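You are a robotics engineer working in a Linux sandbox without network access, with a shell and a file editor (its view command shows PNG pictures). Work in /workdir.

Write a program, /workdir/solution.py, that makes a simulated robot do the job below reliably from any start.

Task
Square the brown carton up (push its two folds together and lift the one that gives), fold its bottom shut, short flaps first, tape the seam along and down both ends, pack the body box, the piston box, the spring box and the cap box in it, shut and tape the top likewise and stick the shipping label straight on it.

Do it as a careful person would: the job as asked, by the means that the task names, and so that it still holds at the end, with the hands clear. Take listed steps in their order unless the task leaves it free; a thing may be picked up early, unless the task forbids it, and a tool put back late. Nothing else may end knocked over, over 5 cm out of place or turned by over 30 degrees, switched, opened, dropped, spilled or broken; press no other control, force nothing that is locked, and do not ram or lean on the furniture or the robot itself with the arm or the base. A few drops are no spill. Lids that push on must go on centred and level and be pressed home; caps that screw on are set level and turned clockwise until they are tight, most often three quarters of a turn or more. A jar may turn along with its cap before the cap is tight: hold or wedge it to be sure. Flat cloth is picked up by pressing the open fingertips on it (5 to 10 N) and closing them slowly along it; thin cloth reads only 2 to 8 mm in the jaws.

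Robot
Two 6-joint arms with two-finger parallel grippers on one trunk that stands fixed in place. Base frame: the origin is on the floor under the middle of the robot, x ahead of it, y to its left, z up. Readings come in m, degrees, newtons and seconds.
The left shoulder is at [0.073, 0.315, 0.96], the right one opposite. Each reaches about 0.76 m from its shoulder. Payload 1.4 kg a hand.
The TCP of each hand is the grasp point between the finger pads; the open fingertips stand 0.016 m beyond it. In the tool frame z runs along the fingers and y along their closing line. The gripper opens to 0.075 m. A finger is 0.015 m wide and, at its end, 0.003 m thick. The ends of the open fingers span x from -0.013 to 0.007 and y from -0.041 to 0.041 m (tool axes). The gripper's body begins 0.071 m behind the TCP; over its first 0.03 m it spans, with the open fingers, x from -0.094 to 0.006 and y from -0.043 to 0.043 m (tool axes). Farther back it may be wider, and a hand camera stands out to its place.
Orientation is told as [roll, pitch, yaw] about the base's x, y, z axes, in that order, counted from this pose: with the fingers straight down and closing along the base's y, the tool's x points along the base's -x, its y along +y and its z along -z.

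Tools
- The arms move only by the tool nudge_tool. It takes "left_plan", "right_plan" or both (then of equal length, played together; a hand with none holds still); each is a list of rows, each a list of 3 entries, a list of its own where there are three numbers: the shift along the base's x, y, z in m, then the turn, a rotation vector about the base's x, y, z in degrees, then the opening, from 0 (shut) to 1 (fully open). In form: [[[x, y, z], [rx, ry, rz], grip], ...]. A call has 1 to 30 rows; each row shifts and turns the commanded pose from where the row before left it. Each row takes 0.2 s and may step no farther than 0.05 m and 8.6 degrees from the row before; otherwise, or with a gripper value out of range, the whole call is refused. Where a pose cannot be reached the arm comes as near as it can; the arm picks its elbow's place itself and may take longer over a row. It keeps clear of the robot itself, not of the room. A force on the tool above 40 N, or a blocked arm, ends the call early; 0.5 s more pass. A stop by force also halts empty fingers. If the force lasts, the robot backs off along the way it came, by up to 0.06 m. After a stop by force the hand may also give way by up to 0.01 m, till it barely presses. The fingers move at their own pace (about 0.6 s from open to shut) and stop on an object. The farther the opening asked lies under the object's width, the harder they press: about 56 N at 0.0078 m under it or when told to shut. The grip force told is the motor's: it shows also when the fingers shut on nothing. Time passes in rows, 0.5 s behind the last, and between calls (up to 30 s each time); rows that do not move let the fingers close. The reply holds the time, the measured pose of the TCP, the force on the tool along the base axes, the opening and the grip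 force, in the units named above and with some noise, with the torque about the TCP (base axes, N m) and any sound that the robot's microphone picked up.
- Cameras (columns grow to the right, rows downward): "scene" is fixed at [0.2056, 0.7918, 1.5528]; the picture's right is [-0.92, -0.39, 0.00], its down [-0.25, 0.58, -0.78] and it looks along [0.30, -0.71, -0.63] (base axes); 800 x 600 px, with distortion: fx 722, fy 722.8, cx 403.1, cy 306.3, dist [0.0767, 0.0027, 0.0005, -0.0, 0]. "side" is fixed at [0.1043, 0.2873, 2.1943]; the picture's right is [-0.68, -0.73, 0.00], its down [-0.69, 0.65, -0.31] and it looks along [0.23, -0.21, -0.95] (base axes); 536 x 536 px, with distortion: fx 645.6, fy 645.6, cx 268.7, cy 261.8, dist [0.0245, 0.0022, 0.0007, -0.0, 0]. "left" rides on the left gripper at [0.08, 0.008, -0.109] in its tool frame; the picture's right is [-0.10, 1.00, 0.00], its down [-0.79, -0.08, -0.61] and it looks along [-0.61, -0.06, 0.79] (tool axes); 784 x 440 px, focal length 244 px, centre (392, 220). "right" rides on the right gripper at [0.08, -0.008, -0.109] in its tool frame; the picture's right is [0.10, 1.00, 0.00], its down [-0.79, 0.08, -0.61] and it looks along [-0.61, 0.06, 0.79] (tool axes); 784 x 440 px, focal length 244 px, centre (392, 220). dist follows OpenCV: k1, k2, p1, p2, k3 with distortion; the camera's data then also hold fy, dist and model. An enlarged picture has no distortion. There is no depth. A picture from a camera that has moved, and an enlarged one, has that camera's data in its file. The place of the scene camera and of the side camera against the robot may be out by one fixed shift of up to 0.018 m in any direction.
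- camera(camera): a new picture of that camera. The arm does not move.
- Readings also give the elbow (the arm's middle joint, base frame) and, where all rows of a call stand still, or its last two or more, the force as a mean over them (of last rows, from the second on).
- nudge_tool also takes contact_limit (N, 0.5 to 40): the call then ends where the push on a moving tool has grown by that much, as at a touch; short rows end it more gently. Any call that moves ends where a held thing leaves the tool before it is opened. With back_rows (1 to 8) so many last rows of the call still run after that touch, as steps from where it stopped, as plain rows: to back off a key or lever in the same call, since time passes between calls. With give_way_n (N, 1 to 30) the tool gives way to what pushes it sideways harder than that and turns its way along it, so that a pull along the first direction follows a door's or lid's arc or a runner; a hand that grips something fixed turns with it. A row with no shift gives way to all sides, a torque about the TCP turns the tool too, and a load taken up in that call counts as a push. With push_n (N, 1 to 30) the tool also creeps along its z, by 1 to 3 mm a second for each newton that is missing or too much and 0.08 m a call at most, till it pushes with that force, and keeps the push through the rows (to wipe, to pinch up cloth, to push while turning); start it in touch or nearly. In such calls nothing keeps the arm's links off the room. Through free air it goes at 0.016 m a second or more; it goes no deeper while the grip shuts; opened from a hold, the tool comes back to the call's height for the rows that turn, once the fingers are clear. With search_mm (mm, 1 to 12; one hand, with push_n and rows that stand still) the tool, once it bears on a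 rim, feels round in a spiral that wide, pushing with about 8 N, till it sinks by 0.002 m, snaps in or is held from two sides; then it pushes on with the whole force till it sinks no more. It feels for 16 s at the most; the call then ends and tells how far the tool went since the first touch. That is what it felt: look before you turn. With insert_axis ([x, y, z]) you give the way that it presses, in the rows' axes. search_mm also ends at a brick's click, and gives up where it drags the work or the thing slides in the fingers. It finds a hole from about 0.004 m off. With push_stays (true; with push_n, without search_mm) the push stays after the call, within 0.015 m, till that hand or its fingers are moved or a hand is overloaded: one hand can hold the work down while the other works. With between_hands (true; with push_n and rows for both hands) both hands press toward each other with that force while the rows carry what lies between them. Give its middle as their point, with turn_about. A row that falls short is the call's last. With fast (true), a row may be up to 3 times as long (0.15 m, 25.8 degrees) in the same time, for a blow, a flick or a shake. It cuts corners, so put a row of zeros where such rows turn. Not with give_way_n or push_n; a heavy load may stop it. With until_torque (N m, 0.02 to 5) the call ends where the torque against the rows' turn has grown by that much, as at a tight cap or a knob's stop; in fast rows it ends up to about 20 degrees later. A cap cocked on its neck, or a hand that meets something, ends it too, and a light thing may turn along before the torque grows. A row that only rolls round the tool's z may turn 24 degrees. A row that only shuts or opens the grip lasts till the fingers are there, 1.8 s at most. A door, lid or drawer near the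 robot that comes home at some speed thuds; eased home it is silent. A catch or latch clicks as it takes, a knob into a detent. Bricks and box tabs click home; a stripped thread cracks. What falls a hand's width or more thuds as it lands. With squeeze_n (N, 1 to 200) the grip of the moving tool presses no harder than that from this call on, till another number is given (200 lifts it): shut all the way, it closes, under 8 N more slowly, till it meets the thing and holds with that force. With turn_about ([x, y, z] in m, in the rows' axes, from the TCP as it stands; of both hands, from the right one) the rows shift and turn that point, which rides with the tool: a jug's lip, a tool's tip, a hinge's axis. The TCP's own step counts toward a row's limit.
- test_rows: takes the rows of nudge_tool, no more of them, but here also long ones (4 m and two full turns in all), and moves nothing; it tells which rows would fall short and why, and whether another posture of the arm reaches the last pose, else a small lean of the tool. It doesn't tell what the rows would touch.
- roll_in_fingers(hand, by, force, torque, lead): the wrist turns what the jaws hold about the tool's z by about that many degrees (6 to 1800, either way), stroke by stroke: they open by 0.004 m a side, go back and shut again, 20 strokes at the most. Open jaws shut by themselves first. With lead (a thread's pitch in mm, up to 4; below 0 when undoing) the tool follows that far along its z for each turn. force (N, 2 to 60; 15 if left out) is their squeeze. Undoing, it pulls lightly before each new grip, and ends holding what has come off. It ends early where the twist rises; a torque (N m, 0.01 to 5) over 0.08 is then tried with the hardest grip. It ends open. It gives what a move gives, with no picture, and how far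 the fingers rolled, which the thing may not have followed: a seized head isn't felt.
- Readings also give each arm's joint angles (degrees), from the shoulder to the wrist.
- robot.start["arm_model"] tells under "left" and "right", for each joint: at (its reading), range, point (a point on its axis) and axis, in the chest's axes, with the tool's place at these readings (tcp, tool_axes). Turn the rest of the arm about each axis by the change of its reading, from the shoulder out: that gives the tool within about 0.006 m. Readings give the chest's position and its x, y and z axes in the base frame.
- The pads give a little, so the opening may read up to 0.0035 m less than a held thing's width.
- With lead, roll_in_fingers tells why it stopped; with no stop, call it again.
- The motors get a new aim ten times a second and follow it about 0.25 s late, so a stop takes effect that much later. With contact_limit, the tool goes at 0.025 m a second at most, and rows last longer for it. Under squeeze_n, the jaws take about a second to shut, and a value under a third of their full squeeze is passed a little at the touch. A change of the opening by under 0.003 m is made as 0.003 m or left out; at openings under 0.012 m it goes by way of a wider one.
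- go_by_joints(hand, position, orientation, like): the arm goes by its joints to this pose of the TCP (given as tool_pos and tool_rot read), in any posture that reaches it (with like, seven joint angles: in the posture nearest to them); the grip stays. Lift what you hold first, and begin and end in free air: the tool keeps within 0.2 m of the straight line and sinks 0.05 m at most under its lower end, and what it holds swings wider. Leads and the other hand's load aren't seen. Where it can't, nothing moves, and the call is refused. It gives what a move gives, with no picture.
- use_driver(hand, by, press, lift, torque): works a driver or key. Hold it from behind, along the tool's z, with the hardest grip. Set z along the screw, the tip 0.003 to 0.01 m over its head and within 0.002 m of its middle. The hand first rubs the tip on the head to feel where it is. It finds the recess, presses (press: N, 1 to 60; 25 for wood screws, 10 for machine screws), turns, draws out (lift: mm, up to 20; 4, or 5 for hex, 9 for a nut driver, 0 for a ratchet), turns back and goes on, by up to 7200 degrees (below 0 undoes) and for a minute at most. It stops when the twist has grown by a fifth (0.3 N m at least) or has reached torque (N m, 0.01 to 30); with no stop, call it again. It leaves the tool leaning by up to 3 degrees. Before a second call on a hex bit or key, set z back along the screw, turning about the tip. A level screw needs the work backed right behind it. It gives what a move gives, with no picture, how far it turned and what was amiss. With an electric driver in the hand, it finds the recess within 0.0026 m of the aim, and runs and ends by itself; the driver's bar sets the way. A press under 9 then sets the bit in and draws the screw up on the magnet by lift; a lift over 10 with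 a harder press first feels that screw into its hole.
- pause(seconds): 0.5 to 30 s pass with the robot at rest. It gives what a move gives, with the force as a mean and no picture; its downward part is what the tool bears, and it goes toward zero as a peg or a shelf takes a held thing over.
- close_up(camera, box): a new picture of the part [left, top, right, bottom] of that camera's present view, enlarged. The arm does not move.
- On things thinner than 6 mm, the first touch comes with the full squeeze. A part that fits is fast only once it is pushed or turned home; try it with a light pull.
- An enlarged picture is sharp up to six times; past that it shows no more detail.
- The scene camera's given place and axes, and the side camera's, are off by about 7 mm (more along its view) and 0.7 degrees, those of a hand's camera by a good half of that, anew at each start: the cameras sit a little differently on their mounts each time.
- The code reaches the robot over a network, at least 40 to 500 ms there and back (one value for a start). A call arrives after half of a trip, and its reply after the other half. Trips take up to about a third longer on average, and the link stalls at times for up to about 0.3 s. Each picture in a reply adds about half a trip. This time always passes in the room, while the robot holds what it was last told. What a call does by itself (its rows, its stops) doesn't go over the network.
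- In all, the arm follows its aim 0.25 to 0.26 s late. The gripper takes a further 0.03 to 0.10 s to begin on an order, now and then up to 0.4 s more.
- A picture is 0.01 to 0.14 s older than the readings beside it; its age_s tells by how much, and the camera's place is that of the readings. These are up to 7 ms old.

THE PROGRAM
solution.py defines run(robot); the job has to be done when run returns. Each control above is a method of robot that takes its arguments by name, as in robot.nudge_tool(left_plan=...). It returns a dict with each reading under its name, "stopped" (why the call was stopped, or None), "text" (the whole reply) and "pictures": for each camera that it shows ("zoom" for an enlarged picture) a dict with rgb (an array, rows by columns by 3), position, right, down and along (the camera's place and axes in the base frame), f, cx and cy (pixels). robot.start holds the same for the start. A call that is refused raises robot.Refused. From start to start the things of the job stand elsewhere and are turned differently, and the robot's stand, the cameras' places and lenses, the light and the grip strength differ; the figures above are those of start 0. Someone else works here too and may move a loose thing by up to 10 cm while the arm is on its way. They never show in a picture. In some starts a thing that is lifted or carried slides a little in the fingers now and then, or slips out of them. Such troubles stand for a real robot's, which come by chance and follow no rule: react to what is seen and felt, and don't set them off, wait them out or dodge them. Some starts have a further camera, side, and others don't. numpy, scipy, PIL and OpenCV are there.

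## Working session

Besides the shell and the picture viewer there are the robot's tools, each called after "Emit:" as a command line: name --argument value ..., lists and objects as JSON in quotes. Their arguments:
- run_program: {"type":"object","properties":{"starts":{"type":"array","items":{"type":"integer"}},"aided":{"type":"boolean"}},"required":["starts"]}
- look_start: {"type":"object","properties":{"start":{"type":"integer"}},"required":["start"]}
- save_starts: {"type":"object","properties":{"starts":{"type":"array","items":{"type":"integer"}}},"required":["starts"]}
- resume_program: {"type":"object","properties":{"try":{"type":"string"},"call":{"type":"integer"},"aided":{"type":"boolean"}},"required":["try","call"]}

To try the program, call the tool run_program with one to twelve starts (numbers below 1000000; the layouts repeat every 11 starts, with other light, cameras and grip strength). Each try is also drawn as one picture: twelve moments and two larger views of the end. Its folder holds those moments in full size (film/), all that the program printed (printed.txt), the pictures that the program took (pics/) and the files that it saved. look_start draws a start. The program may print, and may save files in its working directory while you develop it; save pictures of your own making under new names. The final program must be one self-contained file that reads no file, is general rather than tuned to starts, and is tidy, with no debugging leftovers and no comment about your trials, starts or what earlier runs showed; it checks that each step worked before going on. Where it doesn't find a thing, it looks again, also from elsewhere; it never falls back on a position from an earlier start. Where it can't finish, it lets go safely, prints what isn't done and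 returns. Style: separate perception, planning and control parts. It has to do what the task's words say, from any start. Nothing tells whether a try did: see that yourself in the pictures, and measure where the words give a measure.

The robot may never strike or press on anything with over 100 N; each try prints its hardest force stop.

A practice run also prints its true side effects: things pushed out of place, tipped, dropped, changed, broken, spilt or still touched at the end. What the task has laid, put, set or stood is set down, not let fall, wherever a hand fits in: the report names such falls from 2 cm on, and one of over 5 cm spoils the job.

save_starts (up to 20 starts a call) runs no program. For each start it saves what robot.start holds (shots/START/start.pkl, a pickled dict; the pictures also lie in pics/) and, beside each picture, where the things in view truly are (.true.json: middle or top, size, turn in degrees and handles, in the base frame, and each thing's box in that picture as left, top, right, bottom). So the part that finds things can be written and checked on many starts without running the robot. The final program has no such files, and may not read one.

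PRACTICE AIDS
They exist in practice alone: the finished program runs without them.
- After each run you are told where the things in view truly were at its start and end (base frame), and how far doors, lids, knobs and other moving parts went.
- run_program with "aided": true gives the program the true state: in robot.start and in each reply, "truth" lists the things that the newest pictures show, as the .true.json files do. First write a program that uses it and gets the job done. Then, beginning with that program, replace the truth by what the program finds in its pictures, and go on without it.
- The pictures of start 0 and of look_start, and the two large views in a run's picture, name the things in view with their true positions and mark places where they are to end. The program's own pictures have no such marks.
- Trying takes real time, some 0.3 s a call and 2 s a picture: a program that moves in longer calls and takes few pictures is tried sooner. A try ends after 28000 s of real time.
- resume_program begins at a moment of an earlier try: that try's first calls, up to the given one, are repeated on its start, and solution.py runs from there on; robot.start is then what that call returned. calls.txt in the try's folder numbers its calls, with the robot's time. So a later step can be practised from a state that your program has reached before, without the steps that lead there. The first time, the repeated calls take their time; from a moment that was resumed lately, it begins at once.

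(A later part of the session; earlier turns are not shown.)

View /workdir/tmp/m.png

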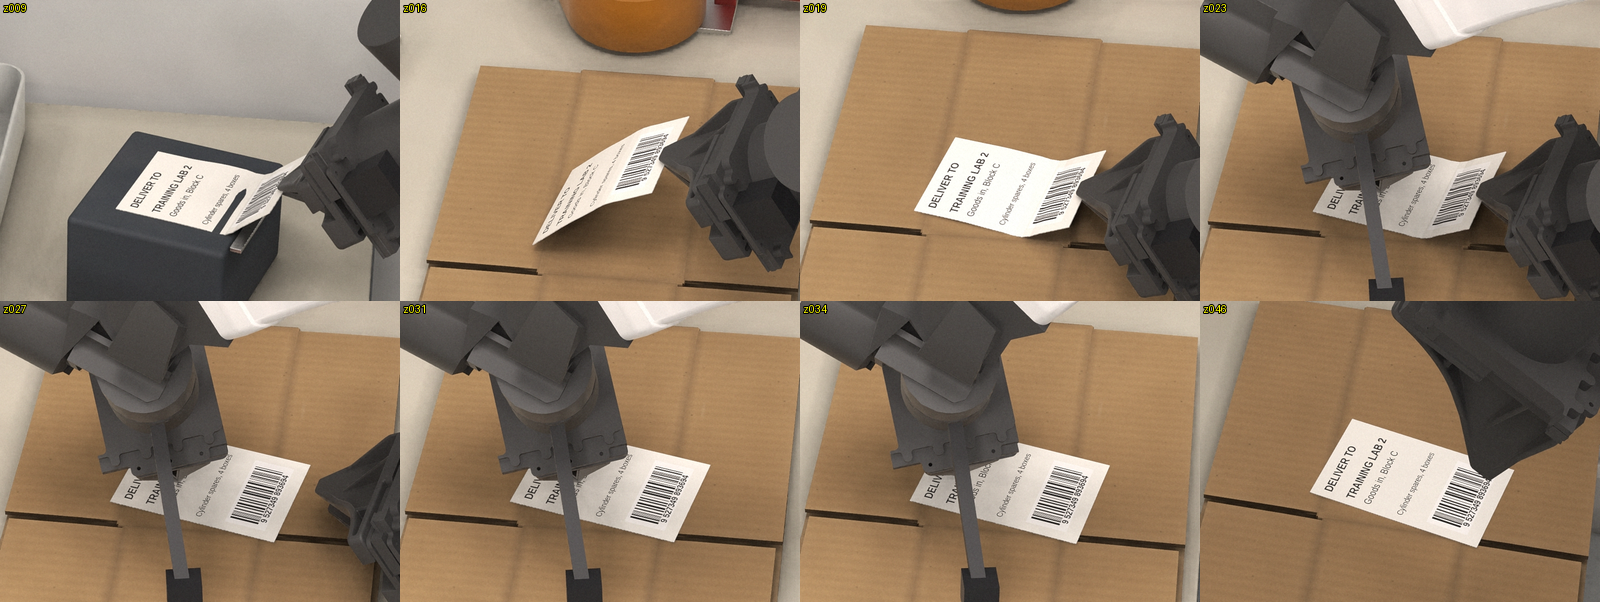

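```bash
cd /workdir && cat src/plan.py | sed -n 1,330p
```

```text
# ---------------------------------------------------------------------------
# Planning: where the hands go for each step
# ---------------------------------------------------------------------------

NATURAL = [(-15, 80), (-55, 55), (-110, 110)]


def natural(hand, point, lean, swing, roll):
    """Tool axes at a place: leaning out along the arm, swung to its left, and rolled."""
    return rot(Z, heading(point - arm_base(hand))) @ rot(Y, -lean) @ rot(X, swing) @ TOOL_DOWN @ rot(Z, roll)


REST = {hand: Pose((0.3, 0.36 * side, 1.03), aim(-15 * side, 30)) for hand, side in SIDE.items()}


def touching(point, axes, tip=FINGERTIP):
    """The tool's pose with these axes that brings a point of the tool to a place."""
    return Pose(point - axes @ tip, axes)


def pressing(point, axes, way, opening=0.0):
    """The tool's pose with these axes whose fingertips touch a face at this point, going this way into it."""
    local = way @ axes
    corner = vec(0.0005 + 0.0065 * math.tanh(8 * local[0]), 0.003 * math.tanh(8 * local[1]), 0)
    return touching(point - abs(local[1]) * opening / 2 * way, axes, FINGERTIP + corner)


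def pad_of(axes, way):
    """The end of the open hand's finger pad that faces this way."""
    return FINGERTIP - np.sign(way @ axes[:, 1]) * FULL_OPENING / 2 * Y


def outline(boxes, spacing=0.03):
    """Small spheres along the long edges of flat blocks, to test them for room."""
    points = []
    for box in boxes:
        a, b = (np.linspace(-half, half, int(2 * half / spacing) + 2) for half in box.half[:2])
        points += [box.frame * vec(x, y, 0) for x in a for y in b if x in a[[0, -1]] or y in b[[0, -1]]]
    return np.column_stack([points, np.full(len(points), CARD / 2)])


def placed(pose, spheres):
    return np.column_stack([pose * spheres[:, :3], spheres[:, 3]])


BLANK_MIDDLE = vec(WIDTH / 2, 0, 0.004)
BLANK_RIM = outline([Box(Pose(BLANK_MIDDLE), ((LENGTH + WIDTH) / 2, DEPTH / 2 + FLAP, 0))], 0.025)
OUTER_TIP = FINGERTIP - (0, FULL_OPENING / 2, 0)


def flat_pose(x, y, yaw):
    """The pose of a flat blank with its middle here."""
    return Pose((x, y, TABLE_Z + CARD / 2), rot(Z, yaw)) * Pose(-BLANK_MIDDLE * (1, 1, 0))


class Squaring:
    """The left hand pins the bottom layer by the ledge of its flap; the right pushes the far fold in and lifts it."""

    BOUNDS = [(-0.02, 0.025), (20, 32), (-12, 12), (-0.032, 0.032), (-10, 40), (-10, 45), (0, 42), (-30, 25)]
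    LEDGE = -DEPTH / 2 - FLAP

    def __init__(self, carton, ledge, lean, twist, along, first_lean, last_lean, roll, turn):
        self.carton, self.ledge, self.along = carton, ledge, along
        self.pin_axes = rot(X, lean) @ aim(0, twist)
        self.lift = first_lean, last_lean, roll, turn

    def pin(self, inward, height):
        """The left hand, so far inside the ledge's edge and so high over the table."""
        return self.carton * touching(vec(self.ledge, self.LEDGE + inward, height - CARD / 2), self.pin_axes)

    def fold(self, opening, shift=(0, 0, 0)):
        """The right hand at the fold when the carton stands this far open."""
        first_lean, last_lean, roll, turn = self.lift
        share, angle = min(opening, 90) / 90, math.radians(opening)
        axes = rot(Y, 14 + roll * min(opening, 110) / 90) @ rot(X, first_lean + share * (last_lean - first_lean)) @ aim(90 + share * turn)
        corner = vec(LENGTH / 2 + WIDTH * math.cos(angle), self.along, CARD / 2 + WIDTH * math.sin(angle))
        below = 0.009 + 0.012 * min(1, opening / 40)
        beside = 0.002 + 0.004 * math.sin(angle) + below * max(0.0, -math.cos(angle)) / math.sin(max(angle, 1))
        return self.carton * touching(corner + (beside, 0, -below) + np.array(shift), axes, OUTER_TIP)

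    def ease(self, clutter, room):
        shapes = {'right': OPEN_HAND}
        marks = [ease(room, self.pin(0.004, 0.004), self.fold(opening), shapes) for opening in (45, 90, 146)]
        return blend(marks + [ease(room, self.pin(-0.02, 0.004), self.fold(2, (0.014, 0, 0)), shapes, clutter)])

    @classmethod
    def plan(cls, world):
        clutter, room = Room(world.clutter()), Room([TABLE] + world.clutter())
        values, mark = best(lambda *values: cls(world.carton, *values).ease(clutter, room), cls.BOUNDS, enough=0.4)
        log('   plan square', values, mark)  #DEV
        return cls(world.carton, *values)


def gun_spheres():
    handle = [(*(HANDLE + (x, 0, 0)), 0.018) for x in (-0.05, -0.025, 0, 0.025, 0.05)]
    roll = [(*(ROLL + 0.028 * level(angle)), GUN_HEIGHT) for angle in range(0, 360, 45)]
    nose = [(*(ROLLER + share * (ROLL - ROLLER) + (0, 0, z)), 0.015) for share in (0, 0.2, 0.4) for z in (-0.014, 0.014)]
    return np.array(handle + roll + nose)


GUN_SPHERES = gun_spheres()
GUN_GRIP = 0.7


def gun_grasp(facing, lean, along):
    """The tool in the gun's axes, across the handle. `facing` is 1 with the camera toward the nose, -1 toward the butt."""
    fingers = rot(Y, -lean) @ -Z
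    return Pose((along, HANDLE[1], 0.002), axes_zx(fingers, facing * X))


def lying_gun(x, y, yaw, height=0.0):
    return Pose((x, y, TABLE_Z + GUN_HEIGHT + height), rot(Z, yaw))


GUN_GRASPS = {-1: [(10, 45), (-0.085, -0.062)], 1: [(-3, 16), (-0.072, -0.056)]}


def gun_ease(world, gun, grasp):
    """How well the right hand can take or leave the gun here, from above."""
    clutter = Room(world.clutter(gun=False) + (world.carton_boxes() if world.opening > 10 else []))
    shapes = {'right': hand_spheres(GUN_GRIP * FULL_OPENING)}
    hand = gun * grasp
    marks = [ease(clutter, right=hand, shapes=shapes, fingers=clutter), ease(clutter, right=hand.shifted(0.06 * Z), shapes=shapes)]
    if gun is not world.gun_home:
        marks += [(clutter.gap(placed(gun, GUN_SPHERES)) - 0.004) / 0.015, (gun.p[0] - world.edge - 0.045) / 0.03]
    return blend(marks)


def plan_gun_stand(world):
    """Where the gun waits with its nose toward the robot, out of the way, and how the hand holds it for taping."""
    home = world.gun_home.p

    def score(x, y, yaw, *grasp):
        gun = lying_gun(x, y, yaw)
        intrusion = max((gun * (HANDLE - (0.06, 0, 0)))[1] + 0.011, (gun * ROLL)[1] + 0.04) - home[1]
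        return blend([gun_ease(world, gun, gun_grasp(1, *grasp)), 0.55]) - 10 * intrusion - 3 * (x - world.edge) + 0.02 * grasp[0]

    values, mark = best(score, [(world.edge + 0.05, world.edge + 0.15), (home[1] - 0.05, home[1] + 0.03), (155, 190)] + GUN_GRASPS[1])
    log('   plan stand', values, mark, gun_ease(world, lying_gun(*values[:3]), gun_grasp(1, *values[3:])), values[:2] - (world.edge, home[1]))  #DEV
    return lying_gun(*values[:3]), gun_grasp(1, *values[3:])


def plan_gun_turn(world, taping_grasp):
    """A place on the bench where the hand can hold the gun either way round, and the grasp that reaches its home."""
    height = 0.012 if world.opening < 10 else 0.0

    def score(x, y, yaw, *values):
        gun, grasp = lying_gun(x, y, yaw, height), gun_grasp(-1, *values)
        marks = [gun_ease(world, gun, grasp), gun_ease(world, gun, taping_grasp), gun_ease(world, world.gun_home, grasp)]
        if height:
            inside = (LENGTH + WIDTH) / 2 - 0.03, DEPTH / 2 + FLAP - 0.03
            marks += list((inside - np.abs(world.carton.inv() * (gun * ROLL) - BLANK_MIDDLE)[:2]) / 0.03)
        return blend(marks)

    place = [(world.edge + 0.05, world.edge + 0.3), (world.gun_home.p[1] - 0.03, world.tray.p[1] - 0.15)]
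    values, mark = max((best(score, place + [yaws] + GUN_GRASPS[-1], 20, 1) for yaws in ((60, 150), (-110, -15))), key=lambda option: option[1])
    log('   plan turn', values, mark)  #DEV
    return lying_gun(*values[:3], height), gun_grasp(-1, *values[3:])


OVERBENT = outline([box for name, box in carton_boxes(Pose(), 148, {}).items() if 'left' in name])


def plan_blank(world):
    """Where the flat blank has to lie for both hands to get at it, and to have room for opening it."""
    clutter, room = Room(world.clutter()), Room([TABLE] + world.clutter())
    now = world.carton * BLANK_MIDDLE

    def score(x, y, yaw, *hands):
        carton = flat_pose(x, y, yaw)
        squaring = Squaring(carton, *hands)
        marks = [(clutter.gap(placed(carton, BLANK_RIM)) - 0.004) / 0.012, clutter.gap(placed(carton, OVERBENT)) / 0.012,
                 (squaring.pin(-0.03, 0).p[0] - world.edge - 0.015) / 0.02]
        moved = math.hypot(x - now[0], y - now[1]) + 0.003 * abs(wrap(yaw - heading(world.carton.R[:, 0])))
        return blend(marks + [squaring.ease(clutter, room), 1.2]) - moved

    middle = (world.tray.p + world.gun_home.p) / 2
    bounds = [(world.edge + 0.14, world.edge + 0.3), (middle[1] - 0.06, middle[1] + 0.04), (-110, -55)] + Squaring.BOUNDS
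    values, mark = best(score, bounds, enough=0.6)
    log('   plan blank', values, mark)  #DEV
    return flat_pose(*values[:3])


class Dragging:
    """Both hands press on the flat blank with their fingertips and slide it over the table."""

    BOUNDS = [(-180, 180), (-0.1, 0.1), (-0.06, 0.06)] + 2 * NATURAL
    TOP = 0.010

    def __init__(self, start, goal, bearing, x, y, *turns):
        self.start, self.goal = (pose * Pose(BLANK_MIDDLE) for pose in (start, goal))
        self.spot = level(bearing) * (0.15, 0.10, 0)
        self.bulge, self.turns = vec(x, y, 0), {'left': turns[:3], 'right': turns[3:]}

    def middle(self, share):
        return self.start.toward(self.goal, share).shifted(math.sin(math.pi * share) * self.bulge)

    def hand(self, hand, share, off=0.0):
        point = self.middle(share) * (SIDE[hand] * self.spot)
        point[2] = TABLE_Z + self.TOP + off
        return pressing(point, natural(hand, point, *self.turns[hand]), -Z)

    @classmethod
    def plan(cls, world, goal):
        clutter, room = Room(world.clutter()), Room([TABLE] + world.clutter())
        shares = np.linspace(0, 1, 3 + int(world.carton.gap(goal)[1] / 20))
        rim = BLANK_RIM - (*BLANK_MIDDLE, 0)

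        def score(*values):
            plan = cls(world.carton, goal, *values)
            hands = [[plan.hand(hand, share) for hand in SIDE] for share in shares]
            marks = [ease(room, *pair, fingers=clutter) for pair in hands] + [(pose.p[0] - world.edge - 0.01) / 0.02 for pair in hands for pose in pair]
            marks += [clutter.gap(placed(plan.middle(share), rim)) / 0.01 for share in np.linspace(0, 1, 2 * len(shares))[1:-1]]
            lean = sum(math.hypot(*turns[:2]) for turns in plan.turns.values())
            return blend(marks + [1.0]) + 4 * np.linalg.norm(plan.spot) - 3 * np.abs(plan.bulge).sum() - 0.004 * lean

        values, mark = best(score, cls.BOUNDS, enough=0.6)
        log('   plan drag', values.round(2), mark)  #DEV
        return cls(world.carton, goal, *values)


BODY_MIDDLE = vec(0, 0, (CARD + WIDTH) / 2)


def standing_pose(x, y, seam, end):
    """The pose of the square carton with this end (bottom -1, top 1) up, its left wall toward the heading `seam`."""
    axes = axes_zx(cross(-level(seam), end * Z), -level(seam))
    return Pose((x, y, TABLE_Z + DEPTH / 2 + (CARD if end > 0 else FLAP)), axes) * Pose(-BODY_MIDDLE)


FOOTPRINT = outline([Box(Pose(), (LENGTH / 2, WIDTH / 2, 0))])


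def rim_of(carton):
    """Axes in the middle of the standing carton's upper rim, x along the seam toward the left wall, z up; and which end is up."""
    end = 1 if carton.R[2, 1] > 0 else -1
    return Pose(carton * (BODY_MIDDLE + end * DEPTH / 2 * Y), axes_zx(end * carton.R[:, 1], -carton.R[:, 0])), end


def flap_face(rim, outward, fold, radius, along):
    """A point on the outside of the upper flap that lies this way from the rim's middle, and the way into the flap there."""
    short = abs(outward[0]) > 0.5
    hinge = outward * (LENGTH if short else WIDTH) / 2 - SHORT_INSET * short * Z + along * (Y if short else X)
    angle = math.radians(fold)
    normal = math.cos(angle) * outward + math.sin(angle) * Z
    return rim * (hinge + radius * (math.cos(angle) * Z - math.sin(angle) * outward) + CARD * normal), -rim.R @ normal


def upper_flap(carton, outward):
    """The name of the upper flap that lies this way from the rim's middle."""
    rim, end = rim_of(carton)
    way = carton.R.T @ rim.R @ outward
    return ('right' if way[0] > 0.5 else 'left' if way[0] < -0.5 else 'back' if way[2] > 0 else 'front'), end


def rooms_with(world, states):
    """The room with the carton in it, for each of these changes to the upper flaps."""
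    base = Room([TABLE] + world.clutter())
    return [base.plus(carton_boxes(world.carton, 90, {**world.flaps, **{upper_flap(world.carton, way): fold for way, fold in state}}).values())
            for state in states]


def body_box(world):
    """The block round the square carton with its flaps, in axes at the middle of its body."""
    low, high = (DEPTH / 2 + (CARD if world.flaps.get(('front', end), 0) > 70 else FLAP) for end in (-1, 1))
    return Box(Pose((0, (high - low) / 2, 0)), (LENGTH / 2 + CARD, (high + low) / 2, WIDTH / 2 + CARD))


class Turning:
    """The way of the carton through the air from one pose to another."""

    BOUNDS = [(-0.1, 0.1), (-0.14, 0.12), (0.0, 0.13), (-40, 40)]
    CLEAR = 0.03

    def __init__(self, start, goal, x, y, z, swerve):
        self.ends = [pose * BODY_MIDDLE for pose in (start, goal)]
        up = start.R @ goal.R[2]
        self.axes, self.tip = start.R, unit(cross(up, Z) + 1e-9) * math.degrees(math.acos(min(1.0, up[2])))
        self.yaw = heading((goal.R @ (from_rotvec(self.tip) @ start.R).T)[:, 0])
        self.bulge, self.swerve = vec(x, y, z), swerve

    def body(self, share, lift=None):
        arch, tipped = math.sin(math.pi * share), share * share * (3 - 2 * share)
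        place = self.ends[0] + share * (self.ends[1] - self.ends[0]) + arch * self.bulge + (self.CLEAR if lift is None else lift) * Z
        return Pose(place, rot(Z, share * self.yaw + arch * self.swerve) @ from_rotvec(tipped * self.tip) @ self.axes)

    def marks(self, room, box):
        """How well the carton keeps clear of the room on its way, and how direct that is."""
        corners = np.column_stack([np.vstack([box.corners(), (box.corners() + box.corners()[::-1] * (1, -1, -1)) / 2]), np.zeros(16)])
        marks = [(room.gap(placed(self.body(share), corners)) - 0.012) / 0.015 for share in (0.17, 0.33, 0.5, 0.67, 0.83)]
        return marks + [1.2], np.abs(self.bulge).sum() + 0.002 * abs(self.swerve)


FLAP_GRIP = 0.55


class FlapCarrying(Turning):
    """One hand holds the carton by one of the flaps that are to end up on top."""

    GRASP = [(-0.04, 0.04), (-60, 60), (0.018, 0.034)]
    SHAPE = hand_spheres(FLAP_GRIP * FULL_OPENING)

    def __init__(self, world, goal, hand, flap, facing, along, slant, depth, *way):
        super().__init__(world.carton, goal, *(way or (0, 0, 0, 0)))
        self.hand_name, self.goal, end = hand, goal, rim_of(goal)[1]
        edge = Pose(-BODY_MIDDLE) * flap.frame * Pose((along, end * (FLAP / 2 - depth), 0))
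        self.grasp = edge * touching(np.zeros(3), axes_zy(rot(Z, slant) @ (-end * Y), facing * Z))

    def hand(self, share, lift=None, off=0.0):
        return (self.body(share, lift) * self.grasp).backed(off)

    @classmethod
    def plan(cls, world, x, y, seam, end):
        room, box = Room([TABLE] + world.clutter()), body_box(world)
        passed = room if cls.CLEAR > 0.01 else Room(world.clutter())
        boxes = carton_boxes(Pose(), world.opening, world.flaps)
        walls = [wall for wall in wall_frames(90) if abs(world.flaps.get((wall, end), 0)) < 25]
        card = {wall: Room([part.moved(Pose(-BODY_MIDDLE)) for name, part in boxes.items() if name != (wall, end)]) for wall in walls}

        def way(half_turn, hand, wall, *values):
            return cls(world, standing_pose(x, y, seam + half_turn, end), hand, boxes[wall, end], *values)

        def score(half_turn, hand, wall, facing, *values):
            plan = way(half_turn, hand, wall, facing, *values)
            stages, marks, detour = [(0, 0, 0.055), (0, 0), (1,), (1, 0, 0.05)], [1.2], 0.0
            if len(values) > 3:
                stages, (marks, detour) = stages + [(0.25,), (0.5,), (0.75,)], plan.marks(passed, box)
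            marks += [(card[wall].gap(placed(plan.grasp.backed(off), cls.SHAPE)) - 0.005) / 0.012 for off in (0, 0.025)]
```

```bash
cd /workdir && cat src/plan.py | sed -n 330,730p
```

```text
            marks += [(card[wall].gap(placed(plan.grasp.backed(off), cls.SHAPE)) - 0.005) / 0.012 for off in (0, 0.025)]
            marks += [ease(room, **{hand: plan.hand(*stage)}, shapes={hand: cls.SHAPE}, fingers=room) for stage in stages]
            return blend(marks) - detour - 0.002 * abs(plan.yaw) - 2 * abs(values[0]) - 0.002 * abs(values[1]) + 25 * (min(values[2], 0.028) - 0.028)

        kinds = list(itertools.product((0, 180), SIDE, walls, (1, -1)))
        rough = {kind: max(score(*kind, 0, slant, 0.022) for slant in (-45, -22, 0, 22, 45)) for kind in kinds}
        options = [(kind, *best(lambda *values: score(*kind, *values), cls.GRASP + cls.BOUNDS, 24, 1))
                   for kind in sorted(kinds, key=rough.get)[-2:]]
        kind, values, mark = max(options, key=lambda option: option[2])
        log('   plan flap carry', values.round(3), [(o[0], round(float(o[2]), 2)) for o in options])  #DEV
        return way(*kind, *values), mark


class FlapSliding(FlapCarrying):
    """The packed carton is too heavy for a flap's crease, so it stays on the table."""

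    BOUNDS = [(-0.05, 0.05), (-0.05, 0.05), (0.0, 1e-4), (-10, 10)]
    CLEAR = 0.001


class Tipping:
    """Each hand presses one finger pad on a long wall, near the upper corner of the near end, and they lift it.
    The carton swivels between the pads, rolls over the far edge of its flaps and comes to lie on its far end."""

    PIVOT, REACH = vec(-0.08, 0, 0.024), WIDTH / 2 + CARD / 2
    STRUT = vec(LENGTH / 2 + CARD, 0, -DEPTH / 2 - FLAP) - PIVOT
    CREST = math.degrees(math.atan2(STRUT[0], -STRUT[2]))
    SHAPES = {hand: OPEN_HAND for hand in SIDE}
    BOUNDS = 2 * [(35, 60), (-25, 25), (-50, 20), (-20, 60)] + [(-0.06, 0.1), (-0.06, 0.1), (-35, 10)]
    HANDY = 0.57, 0.0, -42

    def __init__(self, world, *values):
        self.turns, self.move = np.reshape(values[:8], (2, 4)), np.array(values[8:])
        along = world.carton.R[:, 0] * np.sign(world.carton.R[0, 0])
        self.start = Pose(world.carton * BODY_MIDDLE, rot(Z, heading(along))) * Pose(self.PIVOT)
        self.carton = self.start.inv() * world.carton
        self.box = body_box(world).moved(self.carton * Pose(BODY_MIDDLE))

    def body(self, tilt, lift=0.0):
        """The axes at the pivot, y toward the left hand, when the carton is tilted so far."""
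        x, y, yaw = min(1.0, tilt / self.CREST) * self.move
        strut, turn = rot(Y, tilt) @ self.STRUT, rot(Z, yaw) @ self.start.R
        place = vec(*self.start.p[:2] + (x, y), TABLE_Z - strut[2] + lift) + max(0.0, -strut[0]) * turn[:, 0]
        return Pose(place, turn @ rot(Y, tilt))

    def hands(self, tilt, lift=0.0, off=0.0):
        """Both hands, so far off the walls, and the way from the right one to the left."""
        body, poses = self.body(tilt, lift), []
        for side, (slant, twist, first, more) in zip(SIDE.values(), self.turns):
            axes = rot(Y, first + tilt / 90 * more - tilt) @ rot(X, -side * slant) @ TOOL_DOWN @ rot(Z, twist)
            poses.append(body * touching(side * (self.REACH + off) * Y, axes, pad_of(axes, -side * Y)))
        return *poses, body.R[:, 1]

    @classmethod
    def plan(cls, world):
        clutter, room = Room(world.clutter()), Room([TABLE] + world.clutter())

        def score(*values):
            plan, marks = cls(world, *values), [1.0]
            corners = np.column_stack([plan.box.corners(), np.zeros(8)])
            for tilt, off in ((0, 0.012), (0, 0), (28, 0), (cls.CREST, 0), (90, 0), (90, 0.012)):
                body, (left, right, across) = plan.body(tilt), plan.hands(tilt, 0, off)
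                card = Room([plan.box.moved(body)])
                idle = np.array([(*(pose * pad_of(pose.R, side * across)), 0.007) for pose, side in ((left, 1), (right, -1))])
                marks += [ease(room.plus([plan.box.moved(body)]), left, right, cls.SHAPES, clutter), (card.gap(idle) - 0.004) / 0.01,
                          (clutter.gap(placed(body, corners)) - 0.012) / 0.015]
            marks += [(clutter.gap(placed(plan.body(cls.CREST) * Pose(R=rot(Y, swing)), corners)) - 0.012) / 0.015 for swing in (25, 50)]
            awkward = np.abs(np.subtract((*body.p[:2], heading(across) - 90), cls.HANDY)) @ (6, 1, 0.02)
            return blend(marks) - 0.01 * np.abs(plan.turns[:, 1]).sum() - awkward

        values, mark = best(score, cls.BOUNDS, 30, 2, 0.4)
        log('   plan tip', values.round(2), mark)  #DEV
        return cls(world, *values), mark


def work_place(world):
    """Where the middle of the standing carton is to be."""
    return min(max(0.46, world.edge + 0.13), world.edge + 0.245), min(max(0.02, world.gun.p[1] + 0.2), world.tray.p[1] - 0.24)


GOODS_WIDE, GOODS_NARROW = 0.068, 0.055
GOODS_SPHERES = np.array([(x, y, 0, GOODS_HALF[2]) for x in (-0.007, 0.007) for y in (-0.027, 0, 0.027)])


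def goods_grasp(facing, along, lean):
    """The tool in a box's axes, across it: so far toward its camera's side and leaning so that the camera rises."""
    return Pose(R=rot(Z, 90 * facing)) * Pose((along, 0, GOODS_HALF[2] - 0.001), axes_zx(rot(Y, -lean) @ -Z, X))


def goods_ease(room, box, grasp):
    """How well the left hand can take or leave a box here."""
    shapes = {'left': hand_spheres(GOODS_WIDE)}
    return blend([ease(room, (box * grasp).shifted(lift * Z), shapes=shapes) for lift in (0, 0.05)]
                 + [room.gap(placed(box * grasp, shapes['left'])) / 0.008])


def room_without(world, name):
    return Room([TABLE] + world.fixtures() + world.carton_boxes() + [Box(pose, GOODS_HALF) for other, pose in world.goods.items() if other != name])


class Packing:
    """The left hand sets a box down in one quarter of the carton. The hand is nearly as long as the carton,
    so it holds the box by one end and goes in leaning, with its camera toward that quarter's end."""

    SHAPE, HOVER = hand_spheres(GOODS_NARROW), 0.01
    BOUNDS = [(-0.028, -0.005), (8, 25), (0.05, 0.055), (0.031, 0.038), (-14, 14), (-6, 6), (-6, 6), (-0.04, 0.04), (-0.04, 0.04)] + 3 * [(-20, 20)]

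    def __init__(self, world, quarter, along, lean, x, y, roll, pitch, yaw, *entry):
        self.hold, rim = (along, lean), rim_of(world.carton)[0]
        self.grasp, turn = goods_grasp(1, along, lean), rot(Z, yaw - 90 * quarter[0])
        axes = turn @ rot(Y, roll) @ rot(X, pitch)
        self.end = rim * Pose((quarter[0] * x, quarter[1] * y, CARD - DEPTH + self.HOVER + np.abs(axes[2]) @ GOODS_HALF), axes)
        self.rest = rim * Pose((quarter[0] * x, quarter[1] * y, CARD - DEPTH + GOODS_HALF[2]), turn)
        self.above = nudged(self.end, np.array((*entry[:2], DEPTH + FLAP + 0.004, *entry[2:])))
        self.cost = 0.01 * math.hypot(roll, pitch) + 0.003 * np.linalg.norm(entry[2:])

    def box(self, share):
        """The box on its way from over the carton (0) to its floor (1)."""
        pose = self.above.toward(self.end, min(1.0, 1.5 * share))
        return Pose((*pose.p[:2], np.interp(share, (0, 1), (self.above.p[2], self.end.p[2]))), pose.R)

    @classmethod
    def plan(cls, world, name, quarter):
        sides = Room([Box(pose, GOODS_HALF) for other, pose in world.goods.items() if other != name]
                     + [Box(box.frame * Pose(-0.05 * Z), box.half + 0.05 * Z)
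                        for key, box in carton_boxes(world.carton, 90, world.flaps).items() if key[1] != -1])

        def score(*values):
            plan, marks = cls(world, quarter, *values), [1.0]
            for share in (0, 0.25, 0.45, 0.65, 0.85, 1):
                q, margin = inverse('left', plan.box(share) * plan.grasp)
                marks += [(margin - 4) / 12, sides.gap(arm_spheres('left', q, cls.SHAPE)[7:]) / 0.01, sides.gap(placed(plan.box(share), GOODS_SPHERES)) / 0.01]
            return blend(marks) - plan.cost

        values, mark = best(score, cls.BOUNDS, 24, 2, 0.1)
        log('   plan pack', name, quarter, values.round(3), mark)  #DEV
        return cls(world, quarter, *values), mark


def plan_goods_grasp(world, name, hold):
    """The way round in which a box is best taken with this hold, and how well that goes."""
    room = room_without(world, name)
    return max(((facing, goods_ease(room, world.goods[name], goods_grasp(facing, *hold))) for facing in (1, -1)), key=lambda option: option[1])


def plan_goods_turn(world, name, hold):
    """A place on the tray where a box can be taken with this hold, and the grasp that brings it there."""
    room, box = room_without(world, name), world.goods[name]
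    others = Room([Box(pose, GOODS_HALF) for other, pose in world.goods.items() if other != name])

    def place(x, y, turn):
        return Pose((*(world.tray * vec(x, y, 0))[:2], box.p[2]), rot(Z, turn) @ box.R)

    def score(facing, x, y, turn, along, lean):
        goal, grasp = place(x, y, turn), goods_grasp(facing, along, lean)
        corners = Box(goal, GOODS_HALF).corners()
        marks = [goods_ease(room, pose, grasp) for pose in (box, goal)] + [max(goods_ease(room, goal, goods_grasp(way, *hold)) for way in (1, -1))]
        marks += [(others.gap(placed(goal, GOODS_SPHERES)) - 0.008) / 0.01, *((TRAY_HALF - np.abs(world.tray.inv() * corners).max(axis=0))[:2] / 0.008)]
        return blend(marks + [1.0]) - 3 * abs(along)

    facing = plan_goods_grasp(world, name, (0, -15))[0]
    values, mark = best(lambda *values: score(facing, *values), [(-0.06, 0.06), (-0.09, 0.09), (-95, 95), (-0.02, 0.025), (-35, 5)], 16, 2, 0.3)
    log('   plan goods turn', name, values.round(3), mark)  #DEV
    return place(*values[:3]), goods_grasp(facing, *values[3:])


SEAM_OPENING = 0.028
SEAM_HAND = hand_spheres(SEAM_OPENING)


class Folding:
    """Each hand pushes one of two opposite flaps in, so that the pushes cancel."""

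    def __init__(self, world, last):
        self.rim, self.last, self.along = rim_of(world.carton)[0], last, 0.0

    def way(self, hand):
        """The way from the rim's middle to this hand's flap."""
        return self.AXIS * SIDE[hand] * np.sign(self.rim.R[1] @ self.AXIS)

    def radius(self, fold):
        return np.interp(fold, *self.RADII)

    def hand(self, hand, fold, off=0.0, radius=None):
        """The hand so far off the flap at this fold."""
        point, inward = flap_face(self.rim, self.way(hand), fold, radius or self.radius(fold), self.along)
        return self.contact(hand, fold, point - off * inward, inward)

    def push(self, hand, fold):
        """The push that the flap takes at this fold."""
        return flap_face(self.rim, self.way(hand), fold, 0, 0)[1] * self.MOMENT / self.radius(fold)

    def reached(self, hand, tip):
        """The fold of the flap when the hand's fingertips are here, and how far they have slid toward its crease."""
        fold = min(range(-10, int(self.last) + 10, 2), key=lambda fold: np.linalg.norm(self.hand(hand, fold) * FINGERTIP - tip))
        meant, outer = (self.hand(hand, fold, 0, self.radius(fold) + more) * FINGERTIP for more in (0, 0.01))
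        return fold, (meant - tip) @ unit(outer - meant)

    def marks(self, rooms):
        return [ease(room, *(self.hand(hand, fold) for hand, fold in zip(SIDE, folds)), self.SHAPES) for folds, room in rooms.items()]

    @classmethod
    def plan(cls, world, last):
        stages = cls.stages(last)
        ways = [cls(world, last, *np.mean(cls.BOUNDS, axis=1)).way(hand) for hand in SIDE]
        rooms = dict(zip(stages, rooms_with(world, [zip(ways, folds) for folds in stages])))

        def score(*values):
            plan = cls(world, last, *values)
            return blend(plan.marks(rooms) + [1.2]) - plan.cost

        values, mark = best(score, cls.BOUNDS, 24, 2, 0.2)
        log('   plan fold', values.round(2), mark)  #DEV
        return cls(world, last, *values), mark


class ShortFolding(Folding):
    """Both short flaps go in together. The spread fingertips keep the walls square."""

    AXIS, MOMENT, RADII = X, 0.28, ((0, 90), (0.06, 0.06))
    OPENINGS = {'left': 0.06, 'right': 0.06}
    SHAPES = {hand: hand_spheres(opening) for hand, opening in OPENINGS.items()}
    BOUNDS = 2 * [(45, 68), (5, 58), (-20, 20), (-20, 20)]

    def __init__(self, world, last, *values):
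        super().__init__(world, last)
        self.leans = {'left': values[:4], 'right': values[4:]}
        self.cost = 0.008 * np.abs(values[2:4] + values[6:]).sum()

    @staticmethod
    def stages(last):
        return [(fold, fold) for fold in np.linspace(0, last, 4)]

    def contact(self, hand, fold, point, inward):
        lean, sideways = (np.interp(fold, (0, self.last), self.leans[hand][k:k + 2]) for k in (0, 2))
        axes = self.rim.R @ rot(self.way(hand), sideways) @ aim(heading(-self.way(hand)), lean)
        return pressing(point, axes, inward, self.OPENINGS[hand])


class LongFolding(Folding):
    """The right hand folds its flap with one finger and hooks the other over the carton's edge, while the left hand braces.
    Then the left hand folds its own, takes it anew, open across the seam, and ends with a finger on each flap."""

    AXIS, MOMENT, RADII, BRACE, HOOK = Y, 0.36, ((55, 80), (0.06, 0.054)), 0.032, 0.054
    OPENINGS = {'left': 0.0, 'right': FULL_OPENING}
    SHAPES = {hand: hand_spheres(opening) for hand, opening in OPENINGS.items()}
    BOUNDS = NATURAL + [(5, 50), (17, 24), (-10, 10), (-0.035, 0.0), (0.055, 0.082), (10, 42)]

    def __init__(self, world, last, *values):
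        super().__init__(world, last)
        self.near = -np.sign(self.rim.R[0, 0])
        self.along, self.place, self.lean = self.near * values[6], self.near * values[7], values[8]
        self.turns = {'left': natural('left', self.rim.p, *values[:3]), 'right': self.across('right', *values[3:6])}
        self.cost = 0.005 * abs(values[5]) + 3 * abs(values[6])

    @staticmethod
    def stages(last):
        return [(0, 0), (0, 45), (0, 90), (45, 90), (90, 90)]

    def across(self, hand, lean, tilt=0.0, twist=0.0):
        """Tool axes that close across the seam, leaning along it and tilted away from the other hand."""
        return self.rim.R @ rot(X, -self.way(hand)[1] * tilt) @ aim(heading(-self.near * X) + twist, lean)

    def contact(self, hand, fold, point, inward):
        axes = self.turns[hand]
        outward = axes[:, 1] * np.sign(axes[:, 1] @ self.rim.R @ self.way(hand))
        return pressing(point, axes, inward).shifted(self.OPENINGS[hand] / 2 * outward)

    def seam_hand(self, fold, off=0.0):
        """The left hand across the seam, with one finger so far off its flap at this fold, and the way into the flap."""
        way = self.way('left')
        point, inward = flap_face(self.rim, way, fold, (WIDTH - SEAM_OPENING) / 2, self.place)
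        return pressing(point - off * inward, self.across('left', self.lean), inward).shifted(-SEAM_OPENING / 2 * self.rim.R @ way), inward

    def marks(self, rooms):
        shapes, hook = {**self.SHAPES, 'left': SEAM_HAND}, self.hand('right', 90)
        return super().marks(rooms) + [ease(rooms[90, 90], self.seam_hand(*stage)[0], hook, shapes) for stage in ((40, 0.01), (90, 0))] + [
            ease(rooms[0, 0], self.hand('left', 0, 0, self.BRACE))]


class Taping:
    """The roller goes up the far end, along the seam and down the near end, while the left hand holds the carton.

    Places are those of the roller's axle, in the axes of the rim."""

    END, TOP, DROP = LENGTH / 2 + CARD + 0.008, 0.009, 0.055
    BOUNDS = [(0, 14), (0, 40), (54, 70), (-0.05, 0.06)] + NATURAL

    def __init__(self, rim, grasp, first_tilt, middle_tilt, last_tilt, place, *turns):
        self.rim, self.grasp = Pose(rim.p, axes_zx(Z, -np.sign(rim.R[0, 0]) * rim.R[:, 0])), grasp
        self.tilts, self.shift = (first_tilt, middle_tilt, last_tilt), np.zeros(3)
        point = self.rim * vec(place, -WIDTH / 2 + 0.018, CARD / 2)
        self.steady, self.cost = pressing(point, natural('left', point, *turns), -Z), 2 * abs(place)

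    def hand(self, place, height, tilt=None):
        """At no tilt the gun's nose points down; with more, the handle leads."""
        tilt = np.interp(place, (-self.END, -0.04, self.END - 0.02), self.tilts) if tilt is None else tilt
        axes = self.rim.R @ np.column_stack([-Z, -X, Y]) @ rot(Z, tilt)
        return touching(self.rim * (vec(place, 0, height) + self.shift), axes, ROLLER) * self.grasp

    def mark(self, clutter, seam_hold=None):
        half = (LENGTH / 2 + CARD, WIDTH / 2 + CARD, (self.rim.p[2] - TABLE_Z) / 2)
        room, gun = clutter.plus([Box(self.rim * Pose(-half[2] * Z), half)]), hand_spheres(0.022, placed(self.grasp.inv(), GUN_SPHERES))
        early = [self.hand(-self.END - 0.022, -self.DROP), self.hand(-self.END - 0.022, 0.01), self.hand(-0.05, self.TOP)]
        late = [self.hand(place, self.TOP) for place in (-0.05, 0.02, self.END)] + [self.hand(self.END + 0.005, -self.DROP, tilt) for tilt in (None, 30)]
        marks = [ease(room, seam_hold, hand, {'left': SEAM_HAND, 'right': gun}, None) for hand in early]
        marks += [ease(room, right=early[0], shapes={'right': gun}, fingers=clutter)]
        return blend(marks + [ease(room, self.steady, hand, {'right': gun}, None) for hand in late] + [1.2]) - self.cost

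    @classmethod
    def plan(cls, world, grasp, seam_hold):
        rim, clutter = rim_of(world.carton)[0], Room(world.clutter(gun=False) + [TABLE])
        values, mark = best(lambda *values: cls(rim, grasp, *values).mark(clutter, seam_hold), cls.BOUNDS, enough=0.3)
        log('   plan tape', values.round(2), mark)  #DEV
        return cls(rim, grasp, *values), mark

    @classmethod
    def place(cls, world, grasp, end):
        """Where the carton is to stand, with this end up, for its long flaps and the tape: x, y and the seam's heading."""
        clutter, things = Room(world.clutter(gun=False) + [TABLE]), Room(world.clutter())

        def score(x, y, seam, *values):
            rim = rim_of(standing_pose(x, y, seam, end))[0]
            foot = placed(Pose((x, y, TABLE_Z), rim.R), FOOTPRINT)
            marks = [cls(rim, grasp, *values).mark(clutter), (things.gap(foot) - 0.02) / 0.02, (foot[:, 0].min() - world.edge - 0.01) / 0.02, 0.6]
            return blend(marks) - 0.003 * abs(seam - 160) - 0.5 * math.hypot(x - 0.46, y)

        values, mark = best(score, [(0.42, 0.6), (-0.08, 0.16), (150, 175)] + cls.BOUNDS, enough=0.2)
        log('   plan tape place', values.round(2), mark)  #DEV
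        return (*values[:3], end)


class Labelling:
    """The right hand lifts the label's free tab with one finger, pinches it and lays the label on a top flap, far end first.
    The left hand pins it there while the right draws its finger off the glue, and then rubs it down.

    A label's axes have y along it, away from the tab."""

    GAP, BITE, TAB, ASIDE = 0.026, 0.013, 0.038, 0.031
    BOUNDS = [(35, 56), (30, 50)] + NATURAL
    SHAPES = {'right': hand_spheres(GAP)}

    def __init__(self, label, top, facing, side, first_pitch, last_pitch, *turns):
        self.label, self.facing, self.pitches = label, facing, (first_pitch, last_pitch)
        along = top.R[:, 0] * np.sign(top.R[0, 0])
        self.goal = Pose(top.p, axes_zy(Z, along)) * Pose((side * self.ASIDE, 0, 0))
        self.rub_axes = natural('left', self.goal.p, *turns)

    def pinch(self, label, pitch, ahead, height, opening=0.0):
        """The right hand with the end of a label's tab on its lower finger, so far from where that end lies when flat."""
        axes = label.R @ axes_zx(rot(X, -pitch) @ Y, self.facing * X)
        return touching(label * vec(0, ahead - LABEL_HALF[1], height), axes, FINGERTIP - (0, np.sign(axes[2, 1]) * opening / 2, self.BITE))

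    def taking(self, ahead, height, opening=0.0):
        return self.pinch(self.label, self.pitches[0], ahead, height, opening)

    def laying(self, slope, lift=0.0, opening=0.0):
        """The right hand when the label's far end is in its place and the part beyond the tab rises toward it at this slope."""
        rise = vec(0, 1, 0) * 2 * LABEL_HALF[1] - (2 * LABEL_HALF[1] - self.TAB) * (rot(X, -slope) @ Y) - self.TAB * (rot(X, -self.pitches[1]) @ Y)
        return self.pinch(self.goal, self.pitches[1], rise[1], rise[2] + lift, opening)

    def rub(self, x, y, height=0.0):
        return pressing(self.goal * vec(x, y, height), self.rub_axes, -Z)

    @classmethod
    def plan(cls, world, top):
        room = world.room()

        def score(*values):
            plan = cls(world.label, top, *values)
            poses = [plan.taking(*place, cls.GAP) for place in ((-0.025, 0.02), (0, -0.007), (0, 0.1))] + [plan.laying(50, 0.03)]
            marks = [ease(room, right=pose, shapes=cls.SHAPES) for pose in poses]
            marks += [ease(room, plan.rub(0, 0.03), plan.laying(0).backed(back), cls.SHAPES) for back in (0, 0.03)]
            marks += [ease(room, plan.rub(x, y, 0.01)) for x in (-0.025, 0.025) for y in (-0.05, 0.05)]
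            return blend(marks + [0.8]) - 0.01 * sum(plan.pitches)

        options = [(kind, *best(lambda *values: score(*kind, *values), cls.BOUNDS, 12, 1)) for kind in itertools.product((1, -1), repeat=2)]
        kind, values, mark = max(options, key=lambda option: option[2])
        log('   plan label', kind, values.round(1), mark + 0.01 * sum(values[:2]))  #DEV
        return cls(world.label, top, *kind, *values)


CAMERA_AXES = np.array([[0, 1, 0], [-0.79, 0, -0.61], [-0.61, 0, 0.79]]).T
CAMERA = {hand: Pose((0.08, 0.008 * side, -0.109), rot(Z, 5.7 * side) @ axes_zx(CAMERA_AXES[:, 2], Y)) for hand, side in SIDE.items()}


def plan_look(room, hand, target, eye, shape=OPEN_HAND):
    """A free pose from which the hand's camera, near the place `eye`, has the target in the open part of its picture."""
    def pose(x, y, z, *turns):
        return touching(eye + (x, y, z), natural(hand, eye, *turns), CAMERA[hand].p)

    def score(*values):
        right, down, along = (pose(*values) * CAMERA[hand]).inv() * target
        off = math.hypot(math.atan2(right, along) / 2, math.atan2(down, along) + 0.36)
        return blend([ease(room, **{hand: pose(*values)}, shapes={hand: shape}, fingers=room), 0.6]) - 3 * off ** 2 - 6 * np.linalg.norm(values[:3])

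    values, mark = best(score, [(-0.1, 0.1)] * 3 + [(-30, 80)] + NATURAL[1:], 20, 2, 0.2)
    log('   plan look', values.round(2), mark)  #DEV
    return pose(*values)
```

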